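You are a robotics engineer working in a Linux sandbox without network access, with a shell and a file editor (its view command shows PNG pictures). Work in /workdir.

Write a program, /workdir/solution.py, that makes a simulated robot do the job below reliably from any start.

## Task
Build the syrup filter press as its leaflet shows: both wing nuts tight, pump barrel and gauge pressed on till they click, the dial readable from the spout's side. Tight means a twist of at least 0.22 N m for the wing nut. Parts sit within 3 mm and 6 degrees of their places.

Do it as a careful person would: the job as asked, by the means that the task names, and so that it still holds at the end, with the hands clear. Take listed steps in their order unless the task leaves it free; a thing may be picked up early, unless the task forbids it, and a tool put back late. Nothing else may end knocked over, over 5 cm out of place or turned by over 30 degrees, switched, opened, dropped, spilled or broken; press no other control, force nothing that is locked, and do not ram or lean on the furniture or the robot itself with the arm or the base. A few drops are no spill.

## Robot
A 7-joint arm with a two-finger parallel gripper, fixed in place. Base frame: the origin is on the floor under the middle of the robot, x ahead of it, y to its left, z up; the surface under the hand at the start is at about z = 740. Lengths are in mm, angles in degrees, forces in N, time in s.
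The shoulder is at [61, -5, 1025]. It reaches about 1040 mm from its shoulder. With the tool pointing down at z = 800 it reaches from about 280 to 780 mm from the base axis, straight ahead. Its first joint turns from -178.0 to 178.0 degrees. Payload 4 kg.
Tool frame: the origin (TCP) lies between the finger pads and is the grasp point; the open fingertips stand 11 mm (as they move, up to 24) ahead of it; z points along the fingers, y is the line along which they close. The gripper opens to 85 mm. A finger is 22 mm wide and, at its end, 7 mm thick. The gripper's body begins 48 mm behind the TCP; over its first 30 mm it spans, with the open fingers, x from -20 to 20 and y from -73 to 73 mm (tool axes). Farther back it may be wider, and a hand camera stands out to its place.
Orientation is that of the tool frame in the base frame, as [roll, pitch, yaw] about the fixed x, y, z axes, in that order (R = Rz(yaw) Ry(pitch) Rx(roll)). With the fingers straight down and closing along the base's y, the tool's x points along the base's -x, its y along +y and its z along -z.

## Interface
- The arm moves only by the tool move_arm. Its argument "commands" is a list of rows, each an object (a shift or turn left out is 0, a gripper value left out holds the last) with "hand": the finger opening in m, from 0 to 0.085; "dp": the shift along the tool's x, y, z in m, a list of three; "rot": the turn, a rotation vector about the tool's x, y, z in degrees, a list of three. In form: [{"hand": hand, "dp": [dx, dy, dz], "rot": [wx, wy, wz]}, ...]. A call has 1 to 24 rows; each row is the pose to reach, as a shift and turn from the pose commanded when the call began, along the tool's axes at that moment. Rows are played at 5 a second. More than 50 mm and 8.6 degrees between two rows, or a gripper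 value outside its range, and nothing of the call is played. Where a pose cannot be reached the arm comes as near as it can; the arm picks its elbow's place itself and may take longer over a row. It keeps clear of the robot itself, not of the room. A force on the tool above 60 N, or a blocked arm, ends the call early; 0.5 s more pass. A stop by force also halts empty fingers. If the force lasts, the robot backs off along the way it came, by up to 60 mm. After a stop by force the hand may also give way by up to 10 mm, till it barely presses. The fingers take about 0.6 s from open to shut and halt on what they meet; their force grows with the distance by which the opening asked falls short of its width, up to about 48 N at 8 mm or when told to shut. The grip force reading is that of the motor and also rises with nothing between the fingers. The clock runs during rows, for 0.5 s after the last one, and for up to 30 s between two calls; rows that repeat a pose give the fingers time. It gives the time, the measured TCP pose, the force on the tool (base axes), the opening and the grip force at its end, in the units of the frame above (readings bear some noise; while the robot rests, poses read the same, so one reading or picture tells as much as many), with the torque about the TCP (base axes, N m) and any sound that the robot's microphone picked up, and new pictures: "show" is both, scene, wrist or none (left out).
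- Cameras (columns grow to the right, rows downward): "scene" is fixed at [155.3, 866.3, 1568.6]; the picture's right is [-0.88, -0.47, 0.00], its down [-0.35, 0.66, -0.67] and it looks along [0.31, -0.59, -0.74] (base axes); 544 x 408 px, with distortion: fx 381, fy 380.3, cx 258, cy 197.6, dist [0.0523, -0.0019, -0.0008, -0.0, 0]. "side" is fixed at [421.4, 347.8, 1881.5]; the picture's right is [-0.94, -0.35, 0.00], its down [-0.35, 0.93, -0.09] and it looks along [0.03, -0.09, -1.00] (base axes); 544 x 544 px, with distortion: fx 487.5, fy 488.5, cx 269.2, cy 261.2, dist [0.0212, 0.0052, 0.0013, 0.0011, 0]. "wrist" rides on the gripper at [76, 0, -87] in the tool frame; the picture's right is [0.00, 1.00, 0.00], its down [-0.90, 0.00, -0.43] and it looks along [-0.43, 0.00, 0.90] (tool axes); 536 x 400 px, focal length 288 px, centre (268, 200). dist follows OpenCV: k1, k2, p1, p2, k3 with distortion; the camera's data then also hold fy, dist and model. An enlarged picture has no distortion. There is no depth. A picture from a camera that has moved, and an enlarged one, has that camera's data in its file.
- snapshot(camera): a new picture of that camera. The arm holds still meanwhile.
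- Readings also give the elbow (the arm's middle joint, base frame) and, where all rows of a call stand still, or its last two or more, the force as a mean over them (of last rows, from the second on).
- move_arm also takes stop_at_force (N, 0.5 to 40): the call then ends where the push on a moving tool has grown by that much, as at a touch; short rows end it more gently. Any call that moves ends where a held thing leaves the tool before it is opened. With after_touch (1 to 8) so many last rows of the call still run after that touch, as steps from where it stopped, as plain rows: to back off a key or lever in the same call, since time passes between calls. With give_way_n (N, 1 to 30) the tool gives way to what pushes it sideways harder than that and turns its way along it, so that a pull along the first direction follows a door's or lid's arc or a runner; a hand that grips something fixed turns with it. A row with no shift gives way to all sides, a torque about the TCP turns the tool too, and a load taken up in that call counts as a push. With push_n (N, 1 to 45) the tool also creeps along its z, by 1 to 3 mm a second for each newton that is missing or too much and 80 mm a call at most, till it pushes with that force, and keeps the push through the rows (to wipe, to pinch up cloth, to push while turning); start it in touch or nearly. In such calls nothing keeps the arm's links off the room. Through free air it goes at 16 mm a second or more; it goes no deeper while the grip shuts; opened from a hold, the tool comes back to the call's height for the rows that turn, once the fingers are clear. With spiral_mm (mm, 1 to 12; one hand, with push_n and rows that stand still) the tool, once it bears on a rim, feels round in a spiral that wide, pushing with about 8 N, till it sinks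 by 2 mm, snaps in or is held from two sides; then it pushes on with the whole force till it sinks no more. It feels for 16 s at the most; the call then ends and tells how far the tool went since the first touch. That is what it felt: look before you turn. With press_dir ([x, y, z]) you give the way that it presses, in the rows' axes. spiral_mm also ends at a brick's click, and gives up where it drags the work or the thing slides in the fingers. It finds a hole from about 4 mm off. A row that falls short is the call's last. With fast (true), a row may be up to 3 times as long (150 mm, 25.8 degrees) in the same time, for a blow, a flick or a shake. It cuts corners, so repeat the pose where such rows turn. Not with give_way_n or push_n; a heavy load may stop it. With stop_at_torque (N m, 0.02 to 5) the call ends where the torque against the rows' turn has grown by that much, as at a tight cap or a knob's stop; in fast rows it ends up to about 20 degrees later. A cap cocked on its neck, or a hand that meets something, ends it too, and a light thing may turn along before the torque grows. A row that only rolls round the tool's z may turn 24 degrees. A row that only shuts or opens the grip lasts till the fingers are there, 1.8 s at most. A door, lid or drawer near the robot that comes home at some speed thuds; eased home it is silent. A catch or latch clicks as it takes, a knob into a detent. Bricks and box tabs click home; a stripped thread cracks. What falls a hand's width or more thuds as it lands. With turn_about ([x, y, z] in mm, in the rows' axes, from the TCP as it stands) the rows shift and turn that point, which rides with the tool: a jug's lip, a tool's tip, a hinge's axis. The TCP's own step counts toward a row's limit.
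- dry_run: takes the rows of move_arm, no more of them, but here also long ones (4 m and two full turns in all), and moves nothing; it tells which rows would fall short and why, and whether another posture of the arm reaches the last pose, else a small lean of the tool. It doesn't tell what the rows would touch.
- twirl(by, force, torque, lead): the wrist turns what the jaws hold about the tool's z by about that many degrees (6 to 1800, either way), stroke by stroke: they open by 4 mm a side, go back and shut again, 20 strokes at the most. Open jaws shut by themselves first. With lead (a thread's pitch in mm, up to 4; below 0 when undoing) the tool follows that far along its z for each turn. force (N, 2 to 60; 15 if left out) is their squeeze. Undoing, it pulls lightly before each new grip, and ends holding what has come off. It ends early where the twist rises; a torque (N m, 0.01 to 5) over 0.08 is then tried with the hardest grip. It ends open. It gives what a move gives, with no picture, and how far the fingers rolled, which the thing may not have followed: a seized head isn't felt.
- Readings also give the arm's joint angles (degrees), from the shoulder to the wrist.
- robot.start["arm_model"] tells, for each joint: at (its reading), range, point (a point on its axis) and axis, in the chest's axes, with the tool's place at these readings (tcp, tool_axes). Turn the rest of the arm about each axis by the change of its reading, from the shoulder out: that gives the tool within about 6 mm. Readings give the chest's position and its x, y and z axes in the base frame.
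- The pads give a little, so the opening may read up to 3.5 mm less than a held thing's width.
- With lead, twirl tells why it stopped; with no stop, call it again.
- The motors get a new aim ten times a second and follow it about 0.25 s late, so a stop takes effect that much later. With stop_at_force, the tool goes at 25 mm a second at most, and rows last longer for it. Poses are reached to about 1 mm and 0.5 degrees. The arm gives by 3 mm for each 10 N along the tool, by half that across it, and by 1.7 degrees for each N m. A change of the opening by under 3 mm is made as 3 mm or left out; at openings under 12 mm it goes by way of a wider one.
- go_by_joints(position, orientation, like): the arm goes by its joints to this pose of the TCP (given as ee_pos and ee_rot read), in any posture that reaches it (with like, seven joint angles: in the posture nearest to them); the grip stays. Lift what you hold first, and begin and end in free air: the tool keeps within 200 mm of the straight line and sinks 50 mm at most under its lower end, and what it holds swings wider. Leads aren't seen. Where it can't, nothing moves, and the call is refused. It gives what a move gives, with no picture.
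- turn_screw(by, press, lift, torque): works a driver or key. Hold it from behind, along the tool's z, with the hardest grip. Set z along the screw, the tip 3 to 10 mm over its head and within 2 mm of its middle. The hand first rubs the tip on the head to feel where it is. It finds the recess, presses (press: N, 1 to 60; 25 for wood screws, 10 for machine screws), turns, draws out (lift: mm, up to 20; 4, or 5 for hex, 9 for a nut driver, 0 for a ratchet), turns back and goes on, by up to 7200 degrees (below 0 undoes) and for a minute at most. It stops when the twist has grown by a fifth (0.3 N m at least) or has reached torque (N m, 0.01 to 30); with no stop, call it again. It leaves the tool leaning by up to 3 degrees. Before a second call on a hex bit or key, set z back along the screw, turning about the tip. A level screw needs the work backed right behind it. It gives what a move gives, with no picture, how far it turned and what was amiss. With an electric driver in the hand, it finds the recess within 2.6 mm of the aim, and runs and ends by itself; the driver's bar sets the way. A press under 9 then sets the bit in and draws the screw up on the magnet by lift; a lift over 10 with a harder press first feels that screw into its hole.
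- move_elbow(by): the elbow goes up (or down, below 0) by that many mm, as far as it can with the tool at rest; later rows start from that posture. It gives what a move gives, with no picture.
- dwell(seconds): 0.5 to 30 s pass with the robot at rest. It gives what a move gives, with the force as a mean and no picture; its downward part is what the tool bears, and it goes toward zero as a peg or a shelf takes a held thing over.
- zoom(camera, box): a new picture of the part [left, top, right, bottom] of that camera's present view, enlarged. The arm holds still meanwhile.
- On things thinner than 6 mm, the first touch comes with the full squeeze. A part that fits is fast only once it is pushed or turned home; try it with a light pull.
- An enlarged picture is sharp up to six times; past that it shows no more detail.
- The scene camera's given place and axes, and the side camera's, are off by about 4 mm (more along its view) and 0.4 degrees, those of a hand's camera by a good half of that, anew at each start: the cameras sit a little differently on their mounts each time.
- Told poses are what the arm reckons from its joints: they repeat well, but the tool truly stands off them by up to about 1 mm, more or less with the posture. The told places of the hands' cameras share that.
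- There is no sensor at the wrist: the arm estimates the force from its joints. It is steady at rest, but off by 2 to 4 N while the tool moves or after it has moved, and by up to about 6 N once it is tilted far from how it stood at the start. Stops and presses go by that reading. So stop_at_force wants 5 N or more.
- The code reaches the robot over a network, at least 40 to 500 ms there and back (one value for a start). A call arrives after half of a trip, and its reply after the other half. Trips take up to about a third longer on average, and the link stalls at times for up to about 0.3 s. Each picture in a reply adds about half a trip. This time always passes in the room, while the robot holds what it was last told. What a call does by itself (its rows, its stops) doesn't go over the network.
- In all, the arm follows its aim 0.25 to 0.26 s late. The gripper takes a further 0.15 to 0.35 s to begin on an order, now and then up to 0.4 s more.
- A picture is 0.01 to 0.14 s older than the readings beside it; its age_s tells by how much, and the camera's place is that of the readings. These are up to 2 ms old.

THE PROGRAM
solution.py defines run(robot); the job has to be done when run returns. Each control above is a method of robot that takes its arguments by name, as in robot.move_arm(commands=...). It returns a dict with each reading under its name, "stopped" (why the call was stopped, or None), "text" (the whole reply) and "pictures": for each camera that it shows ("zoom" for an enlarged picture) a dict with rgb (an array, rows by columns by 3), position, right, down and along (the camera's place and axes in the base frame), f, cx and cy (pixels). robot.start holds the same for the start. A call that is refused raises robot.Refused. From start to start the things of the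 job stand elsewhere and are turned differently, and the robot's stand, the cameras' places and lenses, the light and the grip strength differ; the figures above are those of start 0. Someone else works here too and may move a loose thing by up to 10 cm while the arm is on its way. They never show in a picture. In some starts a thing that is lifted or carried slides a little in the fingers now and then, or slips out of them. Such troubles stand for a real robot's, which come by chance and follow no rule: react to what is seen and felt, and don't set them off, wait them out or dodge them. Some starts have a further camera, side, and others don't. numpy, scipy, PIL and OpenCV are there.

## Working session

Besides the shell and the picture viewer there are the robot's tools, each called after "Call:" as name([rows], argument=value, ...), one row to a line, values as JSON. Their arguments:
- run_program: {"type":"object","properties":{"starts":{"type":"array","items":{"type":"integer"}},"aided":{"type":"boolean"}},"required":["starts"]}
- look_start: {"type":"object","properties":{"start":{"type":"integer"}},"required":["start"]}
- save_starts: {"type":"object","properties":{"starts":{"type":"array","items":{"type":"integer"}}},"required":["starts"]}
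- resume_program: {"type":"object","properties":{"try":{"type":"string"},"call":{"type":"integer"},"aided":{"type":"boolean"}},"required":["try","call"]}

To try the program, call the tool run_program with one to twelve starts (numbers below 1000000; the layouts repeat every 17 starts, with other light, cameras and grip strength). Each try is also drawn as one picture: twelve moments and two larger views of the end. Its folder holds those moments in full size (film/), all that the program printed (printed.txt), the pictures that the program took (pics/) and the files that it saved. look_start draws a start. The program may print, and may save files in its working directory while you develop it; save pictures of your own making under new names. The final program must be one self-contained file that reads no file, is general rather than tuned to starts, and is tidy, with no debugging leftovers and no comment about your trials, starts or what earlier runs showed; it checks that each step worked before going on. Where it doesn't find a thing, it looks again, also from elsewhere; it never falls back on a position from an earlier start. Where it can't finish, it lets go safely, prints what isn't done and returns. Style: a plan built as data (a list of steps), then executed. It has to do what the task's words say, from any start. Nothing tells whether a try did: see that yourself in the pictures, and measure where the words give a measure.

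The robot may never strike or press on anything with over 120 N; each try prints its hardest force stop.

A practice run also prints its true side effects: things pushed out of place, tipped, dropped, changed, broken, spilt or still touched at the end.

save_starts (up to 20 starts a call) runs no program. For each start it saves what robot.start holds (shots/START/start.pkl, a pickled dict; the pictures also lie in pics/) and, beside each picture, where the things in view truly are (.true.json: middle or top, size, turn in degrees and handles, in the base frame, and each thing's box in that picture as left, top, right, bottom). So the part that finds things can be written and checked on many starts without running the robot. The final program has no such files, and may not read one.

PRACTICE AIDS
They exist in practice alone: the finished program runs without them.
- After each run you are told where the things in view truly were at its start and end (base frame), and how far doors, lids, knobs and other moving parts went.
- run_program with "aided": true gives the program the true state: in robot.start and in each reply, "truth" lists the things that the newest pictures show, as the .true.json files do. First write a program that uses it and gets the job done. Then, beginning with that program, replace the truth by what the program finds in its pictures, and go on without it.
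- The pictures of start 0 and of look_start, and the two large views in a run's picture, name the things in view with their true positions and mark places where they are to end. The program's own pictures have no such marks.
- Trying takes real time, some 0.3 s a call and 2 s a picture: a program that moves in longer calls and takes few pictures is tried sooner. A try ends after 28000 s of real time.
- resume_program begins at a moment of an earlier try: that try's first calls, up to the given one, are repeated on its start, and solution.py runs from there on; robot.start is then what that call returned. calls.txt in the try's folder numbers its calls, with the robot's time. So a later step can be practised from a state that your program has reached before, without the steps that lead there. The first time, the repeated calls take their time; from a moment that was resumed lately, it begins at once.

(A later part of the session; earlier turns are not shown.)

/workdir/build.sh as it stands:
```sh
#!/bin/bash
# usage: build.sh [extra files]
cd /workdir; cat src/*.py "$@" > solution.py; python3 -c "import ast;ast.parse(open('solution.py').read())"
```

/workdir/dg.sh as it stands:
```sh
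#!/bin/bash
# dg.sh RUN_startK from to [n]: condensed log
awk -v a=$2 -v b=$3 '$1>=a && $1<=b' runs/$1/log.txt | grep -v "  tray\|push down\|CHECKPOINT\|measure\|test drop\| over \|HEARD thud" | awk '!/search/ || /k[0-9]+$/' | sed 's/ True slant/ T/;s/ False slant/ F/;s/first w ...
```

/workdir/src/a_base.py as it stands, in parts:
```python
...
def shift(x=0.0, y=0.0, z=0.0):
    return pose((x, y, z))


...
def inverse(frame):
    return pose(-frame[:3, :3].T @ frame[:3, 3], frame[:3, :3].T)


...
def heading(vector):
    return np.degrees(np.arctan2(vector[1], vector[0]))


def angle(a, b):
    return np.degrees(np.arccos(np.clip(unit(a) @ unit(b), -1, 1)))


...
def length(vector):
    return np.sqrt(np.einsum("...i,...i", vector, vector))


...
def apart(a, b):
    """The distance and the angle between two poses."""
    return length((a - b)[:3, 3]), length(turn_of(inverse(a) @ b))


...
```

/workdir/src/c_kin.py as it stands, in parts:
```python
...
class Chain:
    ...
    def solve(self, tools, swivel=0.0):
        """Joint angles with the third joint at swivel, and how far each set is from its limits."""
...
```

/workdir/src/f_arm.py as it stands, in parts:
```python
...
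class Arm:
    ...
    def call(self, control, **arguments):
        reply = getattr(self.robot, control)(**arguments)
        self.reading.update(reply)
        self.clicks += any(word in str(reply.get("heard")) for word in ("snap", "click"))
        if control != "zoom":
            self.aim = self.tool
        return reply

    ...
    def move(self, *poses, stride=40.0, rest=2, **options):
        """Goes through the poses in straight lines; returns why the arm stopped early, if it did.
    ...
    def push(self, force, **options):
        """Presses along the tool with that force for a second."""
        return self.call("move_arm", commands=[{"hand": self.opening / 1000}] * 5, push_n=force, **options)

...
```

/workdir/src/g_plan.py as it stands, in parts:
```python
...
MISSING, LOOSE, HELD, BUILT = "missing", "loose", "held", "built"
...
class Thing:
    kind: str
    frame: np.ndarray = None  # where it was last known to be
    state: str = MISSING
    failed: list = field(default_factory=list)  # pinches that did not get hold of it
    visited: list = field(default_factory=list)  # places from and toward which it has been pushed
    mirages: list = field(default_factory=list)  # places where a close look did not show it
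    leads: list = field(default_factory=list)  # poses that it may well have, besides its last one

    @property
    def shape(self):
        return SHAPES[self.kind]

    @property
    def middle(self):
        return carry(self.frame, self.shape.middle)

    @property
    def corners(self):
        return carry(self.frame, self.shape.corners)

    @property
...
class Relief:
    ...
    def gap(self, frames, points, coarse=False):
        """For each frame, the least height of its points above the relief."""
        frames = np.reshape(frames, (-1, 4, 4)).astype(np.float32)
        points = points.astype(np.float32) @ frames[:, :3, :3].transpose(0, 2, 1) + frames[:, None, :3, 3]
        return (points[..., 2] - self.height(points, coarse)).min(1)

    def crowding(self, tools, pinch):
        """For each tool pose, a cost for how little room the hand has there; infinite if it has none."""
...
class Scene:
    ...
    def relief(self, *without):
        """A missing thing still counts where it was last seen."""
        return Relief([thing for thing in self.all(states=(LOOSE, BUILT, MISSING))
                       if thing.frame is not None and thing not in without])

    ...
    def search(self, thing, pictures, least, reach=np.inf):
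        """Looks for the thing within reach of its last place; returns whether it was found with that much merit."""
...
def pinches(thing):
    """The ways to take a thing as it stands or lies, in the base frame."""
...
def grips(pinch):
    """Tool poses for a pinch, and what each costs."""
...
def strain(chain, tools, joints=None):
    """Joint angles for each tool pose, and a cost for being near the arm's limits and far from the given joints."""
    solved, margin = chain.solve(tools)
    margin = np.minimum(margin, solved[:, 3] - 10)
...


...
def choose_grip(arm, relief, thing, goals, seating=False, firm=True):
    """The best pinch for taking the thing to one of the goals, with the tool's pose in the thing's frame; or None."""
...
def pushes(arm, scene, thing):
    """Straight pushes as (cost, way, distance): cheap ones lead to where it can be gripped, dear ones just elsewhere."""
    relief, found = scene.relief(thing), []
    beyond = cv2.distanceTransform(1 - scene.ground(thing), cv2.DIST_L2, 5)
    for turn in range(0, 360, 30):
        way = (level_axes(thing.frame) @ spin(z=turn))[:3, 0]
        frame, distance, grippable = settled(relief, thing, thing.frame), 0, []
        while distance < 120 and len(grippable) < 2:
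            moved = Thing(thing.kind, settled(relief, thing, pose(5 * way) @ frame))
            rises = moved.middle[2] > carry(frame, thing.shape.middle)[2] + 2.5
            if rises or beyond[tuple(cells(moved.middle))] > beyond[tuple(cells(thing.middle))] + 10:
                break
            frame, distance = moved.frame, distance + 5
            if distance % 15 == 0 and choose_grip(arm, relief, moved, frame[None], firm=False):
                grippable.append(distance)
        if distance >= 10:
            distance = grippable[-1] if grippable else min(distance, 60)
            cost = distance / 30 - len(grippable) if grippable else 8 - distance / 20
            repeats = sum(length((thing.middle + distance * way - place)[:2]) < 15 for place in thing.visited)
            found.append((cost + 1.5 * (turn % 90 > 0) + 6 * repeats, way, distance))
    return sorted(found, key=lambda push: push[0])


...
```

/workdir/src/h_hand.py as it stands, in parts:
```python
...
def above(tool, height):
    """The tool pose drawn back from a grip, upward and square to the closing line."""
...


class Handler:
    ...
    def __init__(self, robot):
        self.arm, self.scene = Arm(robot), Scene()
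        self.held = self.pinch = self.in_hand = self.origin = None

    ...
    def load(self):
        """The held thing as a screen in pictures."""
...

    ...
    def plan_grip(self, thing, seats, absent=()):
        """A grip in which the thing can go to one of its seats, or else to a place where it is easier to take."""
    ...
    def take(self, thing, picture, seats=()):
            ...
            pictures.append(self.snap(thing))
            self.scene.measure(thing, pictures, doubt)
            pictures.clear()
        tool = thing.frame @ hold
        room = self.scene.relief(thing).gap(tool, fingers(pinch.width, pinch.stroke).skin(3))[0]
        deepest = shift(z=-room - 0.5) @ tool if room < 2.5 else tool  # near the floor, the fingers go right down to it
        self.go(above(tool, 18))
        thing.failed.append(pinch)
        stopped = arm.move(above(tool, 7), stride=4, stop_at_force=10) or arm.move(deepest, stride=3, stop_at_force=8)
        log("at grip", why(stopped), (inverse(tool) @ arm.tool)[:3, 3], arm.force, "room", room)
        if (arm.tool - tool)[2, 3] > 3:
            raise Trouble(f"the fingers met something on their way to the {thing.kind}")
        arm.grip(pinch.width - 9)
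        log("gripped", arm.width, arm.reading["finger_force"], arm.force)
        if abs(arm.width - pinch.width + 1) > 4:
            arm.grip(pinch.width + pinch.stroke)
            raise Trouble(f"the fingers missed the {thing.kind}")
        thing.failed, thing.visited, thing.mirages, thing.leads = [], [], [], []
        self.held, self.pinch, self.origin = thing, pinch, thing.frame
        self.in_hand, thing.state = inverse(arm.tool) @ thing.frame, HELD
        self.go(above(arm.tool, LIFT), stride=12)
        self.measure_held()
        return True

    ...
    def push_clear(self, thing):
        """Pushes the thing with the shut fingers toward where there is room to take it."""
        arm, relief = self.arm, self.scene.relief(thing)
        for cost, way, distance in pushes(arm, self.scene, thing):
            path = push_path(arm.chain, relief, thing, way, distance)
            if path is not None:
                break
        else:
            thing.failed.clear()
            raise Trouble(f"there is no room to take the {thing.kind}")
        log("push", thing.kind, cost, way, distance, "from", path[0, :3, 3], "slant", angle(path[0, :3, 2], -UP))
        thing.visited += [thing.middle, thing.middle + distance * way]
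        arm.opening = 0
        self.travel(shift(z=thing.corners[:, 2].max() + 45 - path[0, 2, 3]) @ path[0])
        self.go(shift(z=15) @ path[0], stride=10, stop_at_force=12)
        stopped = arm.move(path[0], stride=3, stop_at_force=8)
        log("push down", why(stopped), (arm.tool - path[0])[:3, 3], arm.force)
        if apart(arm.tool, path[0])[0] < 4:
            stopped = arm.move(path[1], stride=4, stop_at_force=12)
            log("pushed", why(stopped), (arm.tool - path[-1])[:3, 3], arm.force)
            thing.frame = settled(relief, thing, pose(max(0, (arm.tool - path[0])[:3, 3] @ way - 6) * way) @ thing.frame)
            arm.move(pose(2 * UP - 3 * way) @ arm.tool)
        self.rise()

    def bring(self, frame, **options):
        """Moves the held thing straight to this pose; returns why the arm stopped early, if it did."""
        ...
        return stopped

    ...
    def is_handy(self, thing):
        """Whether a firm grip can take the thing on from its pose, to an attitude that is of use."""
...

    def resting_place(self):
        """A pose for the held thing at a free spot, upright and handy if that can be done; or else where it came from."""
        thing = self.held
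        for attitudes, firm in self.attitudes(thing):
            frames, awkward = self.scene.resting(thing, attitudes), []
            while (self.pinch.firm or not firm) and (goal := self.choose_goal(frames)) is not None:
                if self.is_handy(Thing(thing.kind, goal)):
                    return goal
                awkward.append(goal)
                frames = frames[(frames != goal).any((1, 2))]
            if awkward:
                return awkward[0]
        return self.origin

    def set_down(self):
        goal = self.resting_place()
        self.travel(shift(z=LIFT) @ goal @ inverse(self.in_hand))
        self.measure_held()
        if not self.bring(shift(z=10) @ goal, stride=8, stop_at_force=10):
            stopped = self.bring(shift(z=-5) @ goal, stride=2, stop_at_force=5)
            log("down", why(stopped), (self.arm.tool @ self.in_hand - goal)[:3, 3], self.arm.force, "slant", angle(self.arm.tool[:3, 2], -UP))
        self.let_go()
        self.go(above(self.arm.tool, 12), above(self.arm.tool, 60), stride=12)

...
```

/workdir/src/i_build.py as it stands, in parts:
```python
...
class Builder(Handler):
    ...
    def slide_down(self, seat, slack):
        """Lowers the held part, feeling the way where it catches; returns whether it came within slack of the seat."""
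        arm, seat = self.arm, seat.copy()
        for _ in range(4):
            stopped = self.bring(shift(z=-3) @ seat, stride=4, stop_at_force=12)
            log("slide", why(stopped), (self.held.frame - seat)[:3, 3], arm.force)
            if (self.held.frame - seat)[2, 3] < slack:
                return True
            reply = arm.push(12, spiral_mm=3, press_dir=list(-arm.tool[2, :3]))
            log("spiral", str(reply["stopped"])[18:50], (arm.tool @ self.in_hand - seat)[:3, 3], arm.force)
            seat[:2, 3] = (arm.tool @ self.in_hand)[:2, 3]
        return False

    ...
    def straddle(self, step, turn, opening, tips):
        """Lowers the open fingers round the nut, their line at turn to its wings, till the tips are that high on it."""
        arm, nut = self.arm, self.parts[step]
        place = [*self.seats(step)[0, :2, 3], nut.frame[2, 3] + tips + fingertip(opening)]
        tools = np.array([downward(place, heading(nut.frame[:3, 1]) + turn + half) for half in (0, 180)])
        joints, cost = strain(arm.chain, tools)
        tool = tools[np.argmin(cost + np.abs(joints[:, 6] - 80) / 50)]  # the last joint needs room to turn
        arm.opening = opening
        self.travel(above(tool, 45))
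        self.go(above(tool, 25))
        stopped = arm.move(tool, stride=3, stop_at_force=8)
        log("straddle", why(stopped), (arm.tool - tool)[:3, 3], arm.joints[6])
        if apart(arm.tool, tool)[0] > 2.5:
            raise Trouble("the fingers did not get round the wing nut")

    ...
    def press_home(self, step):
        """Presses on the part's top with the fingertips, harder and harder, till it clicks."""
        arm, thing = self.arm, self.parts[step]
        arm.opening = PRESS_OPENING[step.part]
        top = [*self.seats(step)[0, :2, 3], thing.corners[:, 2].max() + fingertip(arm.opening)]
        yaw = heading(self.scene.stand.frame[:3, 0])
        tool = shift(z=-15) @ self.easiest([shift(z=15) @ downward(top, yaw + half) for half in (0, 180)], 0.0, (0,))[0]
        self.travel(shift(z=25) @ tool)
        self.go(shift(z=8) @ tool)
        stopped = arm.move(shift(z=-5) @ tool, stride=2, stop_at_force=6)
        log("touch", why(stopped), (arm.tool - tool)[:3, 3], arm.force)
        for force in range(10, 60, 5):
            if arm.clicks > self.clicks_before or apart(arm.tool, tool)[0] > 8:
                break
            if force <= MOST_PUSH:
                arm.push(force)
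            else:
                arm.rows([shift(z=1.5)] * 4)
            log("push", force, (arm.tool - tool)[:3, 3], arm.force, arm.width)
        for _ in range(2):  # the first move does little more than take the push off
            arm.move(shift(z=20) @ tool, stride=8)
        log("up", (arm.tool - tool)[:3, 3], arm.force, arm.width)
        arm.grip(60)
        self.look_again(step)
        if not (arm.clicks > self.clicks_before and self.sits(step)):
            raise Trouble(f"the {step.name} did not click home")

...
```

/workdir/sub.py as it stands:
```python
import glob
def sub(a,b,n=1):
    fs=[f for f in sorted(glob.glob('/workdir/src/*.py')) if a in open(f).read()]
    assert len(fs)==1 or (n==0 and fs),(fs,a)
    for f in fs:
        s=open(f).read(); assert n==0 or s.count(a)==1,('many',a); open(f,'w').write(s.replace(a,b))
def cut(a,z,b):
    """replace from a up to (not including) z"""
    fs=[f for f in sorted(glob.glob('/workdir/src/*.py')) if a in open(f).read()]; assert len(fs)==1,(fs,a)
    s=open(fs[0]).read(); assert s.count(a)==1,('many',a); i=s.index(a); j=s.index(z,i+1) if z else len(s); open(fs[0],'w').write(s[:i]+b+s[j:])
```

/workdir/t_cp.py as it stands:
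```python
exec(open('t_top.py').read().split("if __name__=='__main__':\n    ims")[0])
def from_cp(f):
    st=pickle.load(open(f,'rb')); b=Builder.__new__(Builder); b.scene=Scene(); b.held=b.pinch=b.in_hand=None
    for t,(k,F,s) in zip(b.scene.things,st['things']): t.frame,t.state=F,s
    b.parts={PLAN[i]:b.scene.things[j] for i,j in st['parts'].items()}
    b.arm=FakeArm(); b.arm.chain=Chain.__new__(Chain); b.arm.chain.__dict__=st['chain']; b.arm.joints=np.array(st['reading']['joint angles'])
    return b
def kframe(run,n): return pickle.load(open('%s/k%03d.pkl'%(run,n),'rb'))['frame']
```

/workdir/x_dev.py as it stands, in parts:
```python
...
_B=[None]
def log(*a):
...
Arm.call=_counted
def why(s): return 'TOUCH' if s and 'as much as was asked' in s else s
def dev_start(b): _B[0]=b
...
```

```bash
cd /workdir; grep -n "=====\|TROUBLE" runs/022_start57/log.txt | cut -c1-90 | sed -n 8,30p; ./dg.sh 022_start57 $(awk '/===== first wing/{print $1}' runs/022_start57/log.txt) 1900 70
```

```text
150:  479 ===== fourth pad
168:  534 ===== head plate
186:  597 ===== first wing nut
220:  706 TROUBLE the nut is not where it was
259: 1008 ===== second wing nut
330: 1274 TROUBLE the arm was stopped: stopped in row 3: the held thing left the tool; the
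415: 1552 TROUBLE the arm was stopped: stopped in row 5: the held thing left the tool; the
430: 1613 TROUBLE the nut slipped out of the fingers
475: 1970 ===== gauge
505: 2055 ===== pump barrel
535: 2137 ===== plunger
  597 search head 0.69 [480.8 81.9 845.7] 0.18 k75 k76
  597 ===== nut
  609 search nut 0.66 [554.3 242.1 753.4] 91.19 k77 k78
  614 grip nut 11 F 0.00 [-19.0 18.3 23.8]
  623 at grip None [-0.4 -0.1 0.3] [-0.4 -1.5 -0.7] room 3.30
  624 gripped 12.50 35.20 [-0.2 -1.6 -0.8]
  626 held nut 0.46 [-1.8 -1.6 -9.2] [-0.2 -22.3 1.0] k81
  631 held nut 0.44 [0.0 -0.1 0.0] [-0.0 -0.1 0.2] k82
  637 down None [-0.1 -0.6 -5.0] [0.5 -1.4 0.2] slant 0.22
  646 search nut 0.63 [524.5 303.0 753.0] 90.96 k83 k84
  651 grip nut 38 T 10.00 [-5.1 14.9 22.7]
  659 at grip None [0.1 0.3 0.7] [-0.5 1.6 0.9] room -0.14
  661 gripped 37.60 44.50 [-0.3 0.2 2.0]
  663 held nut 0.61 [-1.5 -0.1 2.2] [0.5 0.9 -0.0] k87
  678 held nut 0.78 [-0.1 0.0 0.2] [-0.0 0.1 0.1] k88
  684 down None [0.8 0.3 -3.6] [-1.1 -0.6 0.4] slant 58.97
  694   gone nut 0.42 [533.7 295.3 756.4]
  698 search nut 0.65 [533.2 303.3 744.4] 0.76 k89 k90
  704 grip nut 38 T 0.21 [0.0 0.2 28.8]
  706 TROUBLE the nut is not where it was
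  721 search nut 0.44 [528.5 359.4 740.5] 1.23 k93 k94
  730 search nut 0.71 [528.9 357.8 744.1] 0.90 k95 k96
  736 grip nut 38 T 0.56 [0.0 -0.1 28.8]
  743 at grip None [-0.4 -0.4 -1.4] [-0.6 1.0 2.2] room 2.70
  745 gripped 38.00 45.20 [2.6 0.8 1.7]
  747 held nut 0.75 [-0.5 -1.1 0.7] [0.4 0.7 0.4] k99
  758 held nut 0.76 [0.7 -0.0 -1.1] [-0.0 -0.7 -0.0] k101
  765 slide TOUCH [1.1 0.8 5.9] [-0.4 1.8 0.3]
  774 search nut 0.61 [489.1 16.1 867.8] 0.54 k102 k103
  793 straddle None [0.2 -0.3 -0.3] 34.60
  862 twirl None 970.00 -175.70 55.40
  892 straddle None [0.1 -0.2 0.2] 143.60
  961 twirl None 1030.00 -137.60 55.40
  982 straddle None [0.1 0.3 0.4] 7.20
 1003 twirl the grip shut on nothing 138.00 -70.40 16.80
 1008 ===== nut
 1018 search nut 0.65 [552.5 398.9 753.6] 91.27 k110 k111
 1023 grip nut 11 F 0.00 [-9.8 26.5 4.8]
 1039 at grip None [-0.5 0.1 0.4] [-0.6 -1.0 0.2] room 9.55
 1040 gripped 11.20 35.70 [-0.5 1.3 1.1]
 1042 held nut 0.81 [-2.9 -0.1 0.5] [-0.4 17.8 0.3] k114
 1051 held nut 0.80 [0.8 0.0 -1.2] [0.3 0.3 0.5] k115
 1056 down TOUCH [-0.1 0.2 -2.6] [-0.9 -0.2 1.3] slant 1.14
 1070 search nut 0.71 [583.4 133.7 747.5] 91.15 k116 k117
 1079 grip nut 23 F 0.00 [-6.4 16.8 11.1]
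 1088 at grip None [0.4 -0.4 3.1] [-0.4 -0.6 -1.5] room 2.50
 1089 gripped 23.10 37.30 [-0.7 -0.6 -1.3]
 1091 held nut 0.75 [-0.5 -0.5 1.1] [0.5 3.2 0.6] k120
 1096 held nut 0.80 [-2.8 -0.1 3.1] [0.2 -1.7 -0.1] k121
 1101 down None [-0.3 -0.3 -4.5] [0.9 -0.3 0.2] slant 1.96
 1115 search nut 0.72 [583.8 131.9 747.5] 91.07 k122 k123
 1124 grip nut 23 F 0.00 [-6.4 16.8 11.2]
 1133 at grip None [0.0 0.1 0.1] [-0.9 0.1 -1.8] room 2.55
 1134 gripped 23.10 38.70 [-1.1 0.0 -1.8]
 1136 held nut 0.79 [-1.2 -0.4 1.9] [0.2 4.0 0.6] k126
 1141 held nut 0.81 [-2.3 0.3 2.7] [0.8 -2.2 0.2] k127
 1146 down None [0.0 -0.1 -4.8] [-0.8 1.1 -2.4] slant 2.68
 1160 search nut 0.72 [584.0 131.8 747.4] 91.00 k128 k129
 1169 grip nut 23 F 0.00 [-6.3 16.9 11.2]
 1177 at grip None [0.2 -0.2 2.3] [-0.4 1.2 -1.3] room 2.40
 1178 gripped 22.80 38.90 [-0.8 0.8 -2.2]
 1180 held nut 0.75 [-0.9 -0.7 1.4] [0.4 3.6 0.2] k132
 1185 held nut 0.79 [-0.5 -0.1 0.6] [0.0 -0.2 -0.1] k133
 1191 down TOUCH [0.1 0.1 -2.5] [-0.7 0.6 0.0] slant 0.61
 1204 search nut 0.73 [583.5 129.5 746.9] 90.89 k134 k135
 1213 grip nut 23 F 0.00 [-6.6 16.8 11.3]
 1222 at grip None [-0.1 0.3 3.3] [-0.8 1.2 -0.8] room 2.48
 1223 gripped 22.80 37.00 [-0.2 0.4 -0.9]
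 1225 held nut 0.78 [-1.2 -0.3 1.3] [0.7 4.3 0.4] k138
 1230 held nut 0.79 [-2.6 0.4 2.9] [0.5 -2.3 -0.1] k139
```

```bash
cd /workdir; export OMP_NUM_THREADS=1; ./dg.sh 022_start57 1231 1800 60 | grep -v "at grip\|gripped\|search"; cat > /tmp/t12.py <<'EOF'
import sys,os; os.chdir('/workdir'); sys.path.insert(0,'/workdir')
exec(open('t_cp.py').read())
import re
def case(run,cp,kind,kgrip,kheld,w):
    b=from_cp('%s/%s.pkl'%(run,cp)); d=pickle.load(open('%s/k%03d.pkl'%(run,kheld),'rb'))
    t=min([u for u in b.scene.things if u.kind==kind and u.state!=BUILT],key=lambda u:length(u.middle-d['frame'][:3,3]))
    t.frame=kframe(run,kgrip); b.pinch=[p for p in pinches(t) if p.width==w][0]; b.origin=t.frame
    t.frame=d['frame']; t.state=HELD; b.held=t; b.in_hand=inverse(d['tool'])@d['frame']; b.arm.joints=b.arm.chain.solve(d['tool'])[0][0]
    T=time.time(); g=b.resting_place(); m=Thing(kind,g); print(kind,'from',b.origin[:3,3],heading(b.origin[:3,2]),'to',g[:3,3],m.tilt,heading(g[:3,2]),'handy',b.is_handy(m),'%.1fs'%(time.time()-T))
case('runs/022_start57','cp_9','nut',119,120,23)
case('runs/022_start57','cp_9','nut',113,114,11)
L=[l for l in open('runs/022_start58/log.txt') if 'held barrel' in l]; n=int(L[6].split()[-1][1:]); print(L[6])
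case('runs/022_start58','cp_11','barrel',n-1,n,33)
EOF
python3 /tmp/t12.py
```

```text
 1235 down None [0.0 -0.1 -4.2] [-1.0 -0.9 -0.2] slant 2.16
 1258 grip nut 23 F 0.00 [-6.7 16.7 11.1]
 1270 held nut 0.75 [-1.8 -0.2 3.4] [-0.1 0.5 0.2] k144
 1309 grip nut 11 F 20.00 [19.1 17.1 17.5]
 1320 held nut 0.51 [2.5 2.0 -2.2] [1.3 2.5 5.0] k151
 1329 held nut 0.67 [-1.2 -0.1 2.8] [2.5 -0.5 1.9] k152
 1335 down None [0.2 -0.4 -4.2] [0.3 -0.6 -0.2] slant 19.61
 1354 grip nut 23 F 0.00 [5.9 17.1 11.6]
 1366 held nut 0.58 [1.2 0.2 2.5] [1.0 -4.8 3.1] k157
 1372 held nut 0.60 [-0.2 -0.1 0.4] [0.7 -0.2 0.6] k158
 1377 down None [0.4 0.2 -2.5] [-1.0 1.8 2.2] slant 1.04
 1392 grip nut 23 F 0.00 [5.9 17.0 11.4]
 1404 held nut 0.57 [-1.8 -0.4 2.4] [0.1 -1.6 0.1] k163
 1409 held nut 0.57 [-0.1 -0.0 0.2] [0.1 -0.0 0.2] k164
 1415 down TOUCH [-0.2 -0.6 -3.4] [-1.1 -2.1 -0.3] slant 0.72
 1430 grip nut 23 F 0.00 [5.9 17.0 11.5]
 1442 held nut 0.57 [-1.7 0.4 2.2] [0.1 -1.5 0.3] k169
 1446 held nut 0.58 [-0.1 -0.0 0.1] [0.0 -0.1 0.1] k170
 1452 down None [0.5 0.4 -3.2] [-0.8 0.8 1.5] slant 0.90
 1467 grip nut 23 F 0.00 [5.8 17.1 11.6]
 1479 held nut 0.57 [-1.8 -0.8 2.4] [0.2 -0.9 0.2] k175
 1484 held nut 0.57 [0.2 -0.0 -0.1] [-0.1 0.2 0.2] k176
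 1489 down TOUCH [-0.5 0.0 -2.8] [-0.4 0.1 -1.4] slant 0.32
 1503 grip nut 23 F 0.00 [5.8 17.1 11.6]
 1515 held nut 0.59 [-1.4 -0.2 1.9] [0.8 -0.5 0.4] k181
 1520 held nut 0.56 [-0.4 0.1 0.6] [-0.1 -0.3 -0.1] k182
 1526 down None [0.6 -0.1 -3.2] [-1.3 0.1 1.3] slant 0.67
 1540 grip nut 23 F 0.00 [5.8 17.1 11.6]
 1574 grip nut 38 T 20.00 [-4.5 14.7 23.4]
 1592 held nut 0.73 [-0.3 -0.1 1.7] [0.2 -0.3 -1.0] k191
 1607 held nut 0.47 [0.2 0.2 -0.4] [-0.2 -0.2 0.3] k192
 1613 TROUBLE the nut slipped out of the fingers
nut from [583.66 133.58 748.82] -12.936824452151065 to [594.65  61.9  749.27] 91.4909354502376 -43.43126099540863 handy True 3.6s
nut from [552.76 397.67 751.69] 16.096195469887256 to [582.83 127.73 749.16] 90.89083911064586 -13.71173099506942 handy True 2.0s
 1858 held barrel 0.50 [0.1 -0.2 0.3] [0.2 0.3 -0.1] k168

barrel from [587.35 366.22 757.27] 98.82027790537104 to [622.08 305.18 756.99] 89.19092344059874 98.89489102638662 handy True 3.3s
```

```bash
cd /workdir; export OMP_NUM_THREADS=1; cat >> /tmp/t12.py <<'EOF'
run='runs/022_start57'; b=from_cp(run+'/cp_9.pkl'); t=[u for u in b.scene.things if u.kind=='nut' and u.state!=BUILT][0]
for n in (117,119,123,154,160):
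    t.frame=kframe(run,n); rel=b.scene.relief(t); print(n,t.frame[:3,3],t.frame[2,:3],'sunk',-rel.gap(t.frame,t.shape.corners)[0],'bearing',heading(t.middle),'axis',heading(t.frame[:3,2]))
    g=b.plan_grip(t,()); print('  plan',g[0].width,g[0].firm,t.frame[2,3])
    for p in pinches(t)[:3]:
        tools,c=grips(p); cr=rel.crowding(tools,p); st=strain(b.arm.chain,tools)[1]; print('   ',np.isfinite(cr).sum(),np.isfinite(cr+st).sum(),len(tools),end='')
    print('  any',bool(choose_grip(b.arm,rel,t,t.frame[None])), b.is_handy(t))
EOF
sed -i 's/^case(/#case(/' /tmp/t12.py; python3 /tmp/t12.py
```

```text
 1858 held barrel 0.50 [0.1 -0.2 0.3] [0.2 0.3 -0.1] k168

117 [583.4  133.65 747.54] [-0.38  0.93 -0.02] sunk 2.1817017 bearing 12.418288913229395 axis -13.739333225076496
  plan 23 False 749.7225723829469
    5 5 70    5 5 70    5 5 70  any True False
119 [583.66 133.58 748.82] [-0.35  0.94 -0.02] sunk 0.43139648 bearing 12.419825462179308 axis -12.936824452151065
  plan 23 False 749.2543811542688
    5 5 70    5 5 70    5 5 70  any True False
123 [583.78 131.87 747.5 ] [-0.37  0.93 -0.02] sunk 2.1314087 bearing 12.25430564693922 axis -13.292853301560948
  plan 23 False 749.6341438295541
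    5 5 70    5 5 70    5 5 70  any True False
154 [437.14 290.22 753.02] [0.33 0.94 0.01] sunk 1.9834595 bearing 33.53780408185488 axis -144.5090573129186
  plan 23 False 754.9987333896057
    16 8 70    16 8 70    16 8 70  any True False
160 [438.16 289.41 752.68] [ 0.33  0.94 -0.01] sunk 2.3772583 bearing 33.440129316112035 axis -146.32611984947587
  plan 23 False 755.0554030137215
    10 6 70    14 8 70    10 6 70  any True False
```

```bash
cd /workdir; cat > /tmp/e5.py <<'EOF'
import sys; sys.path.insert(0,'/workdir')
from sub import *
sub('''    leads: list = field(default_factory=list)  # poses that it may well have, besides its last one
''','''    leads: list = field(default_factory=list)  # poses that it may well have, besides its last one
    origins: list = field(default_factory=list)  # poses from which it has been taken
''')
sub("self.held = self.pinch = self.in_hand = self.origin = None","self.held = self.pinch = self.in_hand = None")
sub('''        self.held, self.pinch, self.origin = thing, pinch, thing.frame
''','''        thing.origins.append(thing.frame)
        self.held, self.pinch = thing, pinch
''')
sub('''                if self.is_handy(Thing(thing.kind, goal)):''','''                again = any(apart(goal, origin)[0] < 35 and angle(goal[:3, 2], origin[:3, 2]) < 40 for origin in thing.origins)
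                if not again and self.is_handy(Thing(thing.kind, goal)):''')
sub("        return self.origin\n","        return thing.origins[-1]\n")
EOF
python3 /tmp/e5.py; grep "TROUBLE" runs/022_start{51,58,59,60,61}/log.txt | cut -c10-110; ./dg.sh 022_start60 $(awk '/===== pump/{print $1}' runs/022_start60/log.txt) 9000 60 | grep -v "gripped\|push [0-9]"
```

```text
start51/log.txt:  432 TROUBLE the arm was stopped: stopped in row 5: the held thing left the tool; th
start51/log.txt:  618 TROUBLE the arm was stopped: stopped in row 4: the held thing left the tool; th
start58/log.txt: 1173 TROUBLE the nut slipped out of the fingers
start58/log.txt: 2215 TROUBLE the pump barrel does not stay in its place
start58/log.txt: 2754 TROUBLE the pump barrel does not stay in its place
start58/log.txt: 3106 TROUBLE the arm was stopped: stopped in row 5: the held thing left the tool; th
start58/log.txt: 3135 TROUBLE the barrel is not where it was
start58/log.txt: 3358 TROUBLE the pump barrel did not click home
start59/log.txt:  900 TROUBLE the arm was stopped on its way: stopped in row 1: the held thing left t
start60/log.txt: 1704 TROUBLE the arm was stopped: stopped in row 5: the held thing left the tool; th
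start60/log.txt: 1941 TROUBLE the arm was stopped: stopped in row 4: the held thing left the tool; th
start61/log.txt:  919 TROUBLE the fingers missed the nut
start61/log.txt: 1010 TROUBLE the nut slipped out of the fingers
 1599 ===== pump barrel
 1615 search barrel 0.38 [616.0 341.8 757.7] 90.08 k144 k145
 1624 grip barrel 33 T 11.31 [-3.0 14.0 59.9]
 1634 at grip None [0.1 0.3 2.1] [0.7 -0.2 0.9] room 1.61
 1638 held barrel 0.54 [0.1 -0.0 0.0] [-0.1 -0.2 0.1] k148
 1664 held barrel 0.55 [-0.0 -0.1 0.2] [0.0 0.1 0.0] k149
 1670 down TOUCH [0.3 0.4 -1.0] [-1.1 0.7 0.4] slant 11.70
 1679 search barrel 0.40 [645.3 336.1 755.5] 89.36 k150 k151
 1691 grip barrel 33 T 10.00 [0.1 11.2 58.2]
 1701 at grip None [0.6 -0.3 -0.1] [0.1 0.0 0.3] room 4.33
 1724 search barrel 0.37 [647.4 333.4 754.7] 89.28 k154 k155
 1732 grip barrel 33 T 10.00 [-0.3 11.1 58.0]
 1742 at grip None [-0.1 0.1 0.1] [1.0 -0.3 0.5] room 4.14
 1746 held barrel 0.52 [1.5 1.9 -19.6] [0.3 -20.3 -0.7] k158
 1784 held barrel 0.47 [21.3 -0.7 -21.3] [0.1 -26.7 -0.1] k159
 1797   gone barrel 0.44 [685.3 332.9 785.6]
 1804 search barrel 0.24 [677.7 358.6 754.5] 89.73 k160 k161
 1823 search barrel 0.35 [678.5 359.0 755.1] 87.77 k162 k163
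 1835 grip barrel 33 T 11.31 [-3.2 14.0 60.0]
 1845 at grip None [-0.1 0.5 2.7] [0.3 0.7 1.2] room 1.93
 1849 held barrel 0.52 [-0.6 0.2 0.0] [0.1 -0.8 0.2] k166
 1874 held barrel 0.53 [0.0 0.0 -0.0] [-0.1 0.0 -0.1] k167
 1880 down TOUCH [0.2 0.2 -1.4] [0.2 -0.3 0.8] slant 11.30
 1893 search barrel 0.39 [650.2 355.7 755.5] 90.47 k168 k169
 1904 grip barrel 33 T 22.86 [-3.1 17.0 51.1]
 1913 at grip None [-0.4 -0.4 -0.1] [0.0 -0.6 1.0] room 3.57
 1917 held barrel 0.45 [-0.5 -0.4 0.4] [-0.3 -0.1 -0.2] k172
 1960 search barrel 0.55 [623.1 361.3 756.5] 89.03 k173 k174
 1970 search barrel 0.56 [623.0 360.8 756.4] 88.95 k175 k176
 1978 grip barrel 78.60 F 0.00 [0.1 9.6 39.4]
 1994 at grip None [-0.3 -0.2 0.0] [0.8 -1.2 0.7] room 13.07
 1998 held barrel 0.38 [-0.5 0.0 3.9] [-1.2 27.9 -0.8] k179
 2010 held barrel 0.61 [-0.5 -0.6 0.5] [1.0 12.1 0.0] k180
 2016 down TOUCH [0.3 0.7 -0.5] [-0.6 -0.3 1.4] slant 12.31
 2025 search barrel 0.49 [589.2 281.1 761.7] 89.76 k181 k182
 2046 grip barrel 33 T 35.00 [-0.2 9.3 66.5]
 2055 at grip None [1.0 -0.6 1.4] [0.7 1.2 4.3] room 2.42
 2060 held barrel 0.76 [-0.3 0.2 0.5] [0.0 -0.3 0.1] k185
 2098 held barrel 0.71 [0.2 -0.2 -0.1] [0.1 0.1 0.2] k186
 2104 down TOUCH [0.5 -0.5 -0.9] [0.9 1.9 1.6] slant 55.40
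 2118 search barrel 0.61 [553.5 266.7 745.6] 0.11 k187 k188
 2126 grip barrel 33 T 0.15 [-0.0 0.0 69.3]
 2135 at grip None [-0.7 -0.1 -0.0] [-0.1 0.4 1.4] room 45.64
 2139 held barrel 0.60 [-0.2 -0.0 0.5] [-0.1 0.2 0.1] k191
 2158 held barrel 0.59 [-1.0 0.1 2.0] [-0.2 -0.5 0.1] k194
 2166 slide None [-0.0 -0.5 3.9] [-0.8 -1.7 10.5]
 2175 search barrel 0.61 [375.8 423.7 866.9] 1.25 k195 k196
 2192 touch TOUCH [0.1 0.4 1.4] [0.6 0.5 0.9]
 2199    HEARD snap
```

```bash
cd /workdir; cat > t_gs.py <<'EOF'
import glob,re,sys,numpy as np,collections
kind=sys.argv[1]; S=collections.defaultdict(list)
for f in sorted(sum([glob.glob('runs/%s_*/log.txt'%r) for r in sys.argv[2:]],[])):
    cur=None;g=None
    def close(o):
        global cur
        if cur: S[cur[0]].append(cur[1]+':'+(o if o!='ok' or cur[2]<8 else 'rot%d'%cur[2]))
        cur=None
    for l in open(f):
        m=re.search(r' grip (\w+) ([\d.]+) (\w+) slant ([\d.]+) \[(.*)\]',l)
        if m: g=m
        if ' gripped ' in l and g and g.group(1)==kind:
            h=np.array(g.group(5).split(),float); lying=np.hypot(h[0],h[1])>4
            cur=[(g.group(2),g.group(3),'lying' if lying else 'up','z%d'%(round(h[2]/8)*8)),f.split('start')[1].split('/')[0],0]
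        m=re.search(r'held \w+ [\d.]+ \[(.*)\] \[(.*)\]',l)
        if m and cur: cur[2]=max(cur[2],abs(float(m.group(2).split()[1])))
        if 'DROP' in l or 'test drop' in l: cur=None
        if 'TROUBLE' in l: close('miss' if 'missed' in l else 'LOST' if 'left t' in l or 'slipped' in l else 'other')
        if ' down ' in l or ' slide ' in l: close('ok')
for k,v in sorted(S.items()): print(k,len(v),[x for x in v if not x.endswith('ok')])
EOF
for k in barrel nut plunger gauge; do echo $k; python3 t_gs.py $k 019 020 021 022; done
```

```text
barrel
('33', 'False', 'lying', 'z64') 1 []
('33', 'True', 'lying', 'z48') 4 ['60:LOST']
('33', 'True', 'lying', 'z56') 3 ['60:LOST']
('33', 'True', 'lying', 'z64') 32 ['58:LOST']
('33', 'True', 'lying', 'z72') 3 []
('33', 'True', 'up', 'z72') 11 []
('78.60', 'False', 'lying', 'z40') 3 ['53:rot24', '60:rot27', '61:rot25']
nut
('11', 'False', 'lying', 'z-8') 1 ['46:rot24']
('11', 'False', 'lying', 'z16') 1 []
('11', 'False', 'lying', 'z24') 6 ['53:rot16', '57:rot22']
('11', 'False', 'lying', 'z32') 1 ['47:miss']
('11', 'False', 'lying', 'z8') 6 ['47:rot26', '51:LOST', '57:rot17', '60:rot12', '61:rot18']
('23', 'False', 'lying', 'z8') 48 ['50:rot28', '50:rot26', '57:LOST', '57:LOST', '58:rot8']
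('38', 'True', 'lying', 'z0') 1 []
('38', 'True', 'lying', 'z16') 20 ['48:LOST', '50:miss', '58:LOST', '59:LOST', '61:miss', '61:LOST']
('38', 'True', 'lying', 'z24') 9 ['47:LOST', '48:LOST', '50:LOST', '50:miss', '57:LOST']
('38', 'True', 'lying', 'z32') 1 []
('38', 'True', 'lying', 'z8') 1 []
('38', 'True', 'up', 'z32') 29 []
plunger
('24', 'True', 'lying', 'z64') 1 ['47:rot9']
('30', 'False', 'lying', 'z88') 1 []
('30', 'True', 'up', 'z96') 11 []
gauge
('36', 'True', 'up', 'z0') 2 []
('36', 'True', 'up', 'z32') 9 []
('36', 'True', 'up', 'z40') 3 []
```

```bash
cd /workdir; for f in runs/02[12]_*/log.txt; do awk -v f=$f '/ grip nut 38 True/{split($0,a,"["); split(a[2],b," "); ly=(b[1]*b[1]+b[2]*b[2]>16); s=""; on=ly; sl=$7} on&&/at grip/{s=s" dz"$7" room"$NF} on&&/gripped/{s=s" w"$3} on&&/held nut/{s=s" H"$4$8","$9","$10} on&&/ down /{print substr(f,6,11),"ok  ",sl,s,"end",$NF; on=0} on&&/TROUBLE/{print substr(f,6,11),"BAD ",sl,s,$3,$4,$5,$6,$7,$8,$9; on=0}' $f; done | sed 's/\]//g' | cut -c1-170
```

```text
021_start46 ok   0.00  dz0.2 room-0.25 w37.60 H0.64[-0.3,2.9,-0.6 H0.65[-0.9,-0.3,-0.3 end 1.30
021_start46 ok   10.00  dz-1.6 room1.40 w37.10 H0.69[1.4,-0.4,0.6 H0.73[-0.1,-0.0,0.1 end 60.26
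021_start46 ok   20.00  dz1.1 room1.40 w38.10 H0.76[-0.7,-0.2,-0.1 H0.62[-0.2,0.7,-0.2 end 48.51
021_start47 BAD  10.00  dz-0.8 room1.11 w37.20 the arm was stopped: stopped in row
021_start47 ok   10.00  dz-0.8 room1.41 w37.20 H0.74[0.7,1.6,-1.3 H0.71[0.2,0.3,0.0 end 60.62
021_start47 ok   6.81  end 2.7
021_start47 ok   10.00  dz-1.3 room0.52 w37.20 H0.76[1.0,0.0,0.8 H0.67[-0.3,0.5,0.0 end 59.97
021_start48 ok   10.00  dz0.9 room0.35 w37.50 H0.73[1.1,-0.4,0.9 H0.78[0.3,-0.1,0.5 end 59.88
021_start48 BAD  10.00  dz0.2 room0.13 w37.50 H0.81[-1.5,-0.4,-0.6 H0.76[-0.3,-0.2,-0.1 the nut slipped out of the fingers
021_start48 BAD  10.00  dz0.9 room0.24 w37.50 the arm was stopped: stopped in row
021_start48 ok   10.00  dz1.6 room0.84 w38.10 H0.79[0.2,-1.6,0.2 H0.79[0.4,-0.1,0.3 end 18.70
021_start48 ok   10.00  dz0.2 room-0.07 w37.50 H0.72[-0.8,0.4,1.0 H0.74[0.4,1.1,0.2 end 59.55
021_start49 BAD  10.00  dz0.6 room0.40 w37.60 the arm was stopped: test drop 
021_start49 ok   10.00  dz-0.5 room0.17 w37.60 H0.65[2.3,1.1,0.5 H0.72[0.7,1.5,0.2 end 58.79
021_start50 ok   20.00  dz-0.4 room3.46 w37.90 H0.78[0.1,0.7,-0.6 H0.74[0.0,2.3,-0.0 end 45.94
021_start50 BAD  0.00  dz-12.9 room3.66 the fingers met something on their way
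021_start50 BAD  10.00  dz0.4 room0.27 w29.30 the fingers missed the nut  
021_start50 BAD  10.00  dz0.7 room0.38 w37.20 H0.70[-0.2,-0.6,-0.2 H0.61[-0.5,-1.2,-0.6 the nut slipped out of the fingers
021_start50 BAD  10.00  dz-0.5 room0.12 w29.50 the fingers missed the nut  
021_start50 ok   10.00  dz0.3 room0.87 w37.70 H0.67[2.5,1.2,-0.5 H0.75[0.4,-0.4,0.4 end 60.72
022_start51 ok   10.00  dz0.3 room0.25 w37.20 H0.54[1.4,-1.4,0.1 H0.42[-0.0,2.6,-0.3 end 57.99
022_start52 ok   10.00  dz0.3 room-0.12 w37.20 H0.71[-1.1,0.5,0.3 H0.75[0.3,0.5,0.4 end 59.41
022_start52 ok   10.00  dz0.7 room0.19 w37.20 H0.78[-1.4,-0.5,-0.1 H0.54[-0.0,-0.2,-0.5 end 60.19
022_start53 ok   10.00  dz0.9 room0.16 w37.60 H0.51[-2.4,-0.9,1.7 H0.62[-0.5,0.6,-0.2 end 58.17
022_start54 ok   10.00  dz0.7 room0.03 w37.50 H0.73[-0.9,-1.8,0.3 H0.76[0.0,1.7,0.2 end 58.75
022_start55 ok   10.00  dz-0.0 room-0.08 w37.60 H0.59[1.1,0.7,-0.9 H0.73[1.0,-1.4,1.0 end 60.85
022_start57 ok   10.00  dz0.7 room-0.14 w37.60 H0.61[0.5,0.9,-0.0 H0.78[-0.0,0.1,0.1 end 58.97
022_start57 ok   10.00  dz0.4 room9.55 w11.20 H0.81[-0.4,17.8,0.3 H0.80[0.3,0.3,0.5 end 1.14
022_start57 BAD  20.00  dz-0.3 room-0.70 w37.60 H0.73[0.2,-0.3,-1.0 H0.47[-0.2,-0.2,0.3 the nut slipped out of the fingers
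022_start58 ok   10.00  dz0.2 room0.49 w37.60 H0.71[0.2,-0.7,0.1 H0.76[-0.1,0.0,-0.3 end 60.98
022_start58 BAD  10.00  dz-0.3 room0.06 w37.60 H0.69[-0.2,-0.7,-0.0 H0.68[-0.5,0.6,0.0 the nut slipped out of the fingers
022_start59 BAD  10.00  dz0.3 room0.10 w37.60 H0.80[-1.1,-0.3,0.5 the arm was stopped on its way:
022_start60 ok   10.00  dz-0.0 room-0.32 w37.70 H0.64[2.3,1.1,-1.4 H0.76[1.0,-0.6,1.0 end 60.32
022_start60 ok   10.00  dz0.4 room0.14 w37.70 H0.75[-1.6,-1.5,-0.3 H0.70[0.5,1.7,0.6 end 58.96
022_start61 BAD  10.00  dz0.0 room-0.05 w29.20 the fingers missed the nut  
022_start61 BAD  10.00  dz0.5 room0.00 w37.50 H0.61[-1.2,0.0,0.4 H0.74[0.4,0.7,0.1 the nut slipped out of the fingers
```

```bash
cd /workdir; cat > /tmp/e6.py <<'EOF'
import sys; sys.path.insert(0,'/workdir')
from sub import *
sub("why(stopped)","why()",0)
sub('''        stopped = arm.move(above(tool, 7), stride=4, stop_at_force=10) or arm.move(deepest, stride=3, stop_at_force=8)
''','''        if not arm.move(above(tool, 7), stride=4, stop_at_force=10):
            arm.move(deepest, stride=3, stop_at_force=8)
''')
sub("stopped = arm.move(path[0], stride=3","arm.move(path[0], stride=3")
sub("stopped = arm.move(path[1], stride=4","arm.move(path[1], stride=4")
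sub("stopped = self.bring(shift(z=-5) @ goal","self.bring(shift(z=-5) @ goal")
sub("stopped = self.bring(shift(z=-3) @ seat","self.bring(shift(z=-3) @ seat")
sub("reply = arm.push(12","arm.push(12")
sub('str(reply["stopped"])[18:50]','str(arm.reading["stopped"])[18:50]')
sub("stopped = arm.move(tool, stride=3, stop_at_force=8)","arm.move(tool, stride=3, stop_at_force=8)")
sub("stopped = arm.move(shift(z=-5) @ tool, stride=2","arm.move(shift(z=-5) @ tool, stride=2")
sub('''        return self.call("move_arm", commands=[{"hand": self.opening / 1000}] * 5''','''        self.call("move_arm", commands=[{"hand": self.opening / 1000}] * 5''')
sub("for cost, way, distance in pushes(arm, self.scene, thing):","for way, distance in pushes(arm, self.scene, thing):")
sub('log("push", thing.kind, cost, way,','log("push", thing.kind, way,')
sub('''    """Straight pushes as (cost, way, distance): cheap ones lead to where it can be gripped, dear ones just elsewhere."""''',
    '''    """Straight pushes as (way, distance): first those that lead to where it can be gripped, then any others."""''')
sub("    return sorted(found, key=lambda push: push[0])","    return [push[1:] for push in sorted(found, key=lambda push: push[0])]")
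sub('''    @property
    def force(self):
        return np.array(self.reading["contact_force"])

''','')
EOF
python3 /tmp/e6.py
python3 - <<'EOF'
s=open('/workdir/x_dev.py').read()
s=s.replace("def why(s): return","Arm.force=property(lambda s:np.array(s.reading['contact_force']))\ndef why(s=0):\n    s=_B[0].arm.reading.get('stopped') if s==0 else s\n    return")
open('/workdir/x_dev.py','w').write(s)
EOF
cat > final.sh <<'EOF'
#!/bin/bash
cd /workdir; cat src/*.py | grep -vE '^\s*(log|keep|keep_all|dev_start|checkpoint)\(' > ${1:-solution.py}; python3 -c "import ast;ast.parse(open('${1:-solution.py}').read())"
EOF
chmod +x final.sh; ./final.sh /tmp/fin.py; wc /tmp/fin.py; python3 -m pyflakes /tmp/fin.py 2>&1 | head; awk 'length>125{print FILENAME": "FNR": "length}' /tmp/fin.py; ./build.sh x_dev.py
```

```text
 1914 11671 98012 /tmp/fin.py
python3.13: No module named pyflakes
/tmp/fin.py: 118: 127
/tmp/fin.py: 237: 126
/tmp/fin.py: 1163: 126
/tmp/fin.py: 1432: 129
/tmp/fin.py: 1599: 127
```

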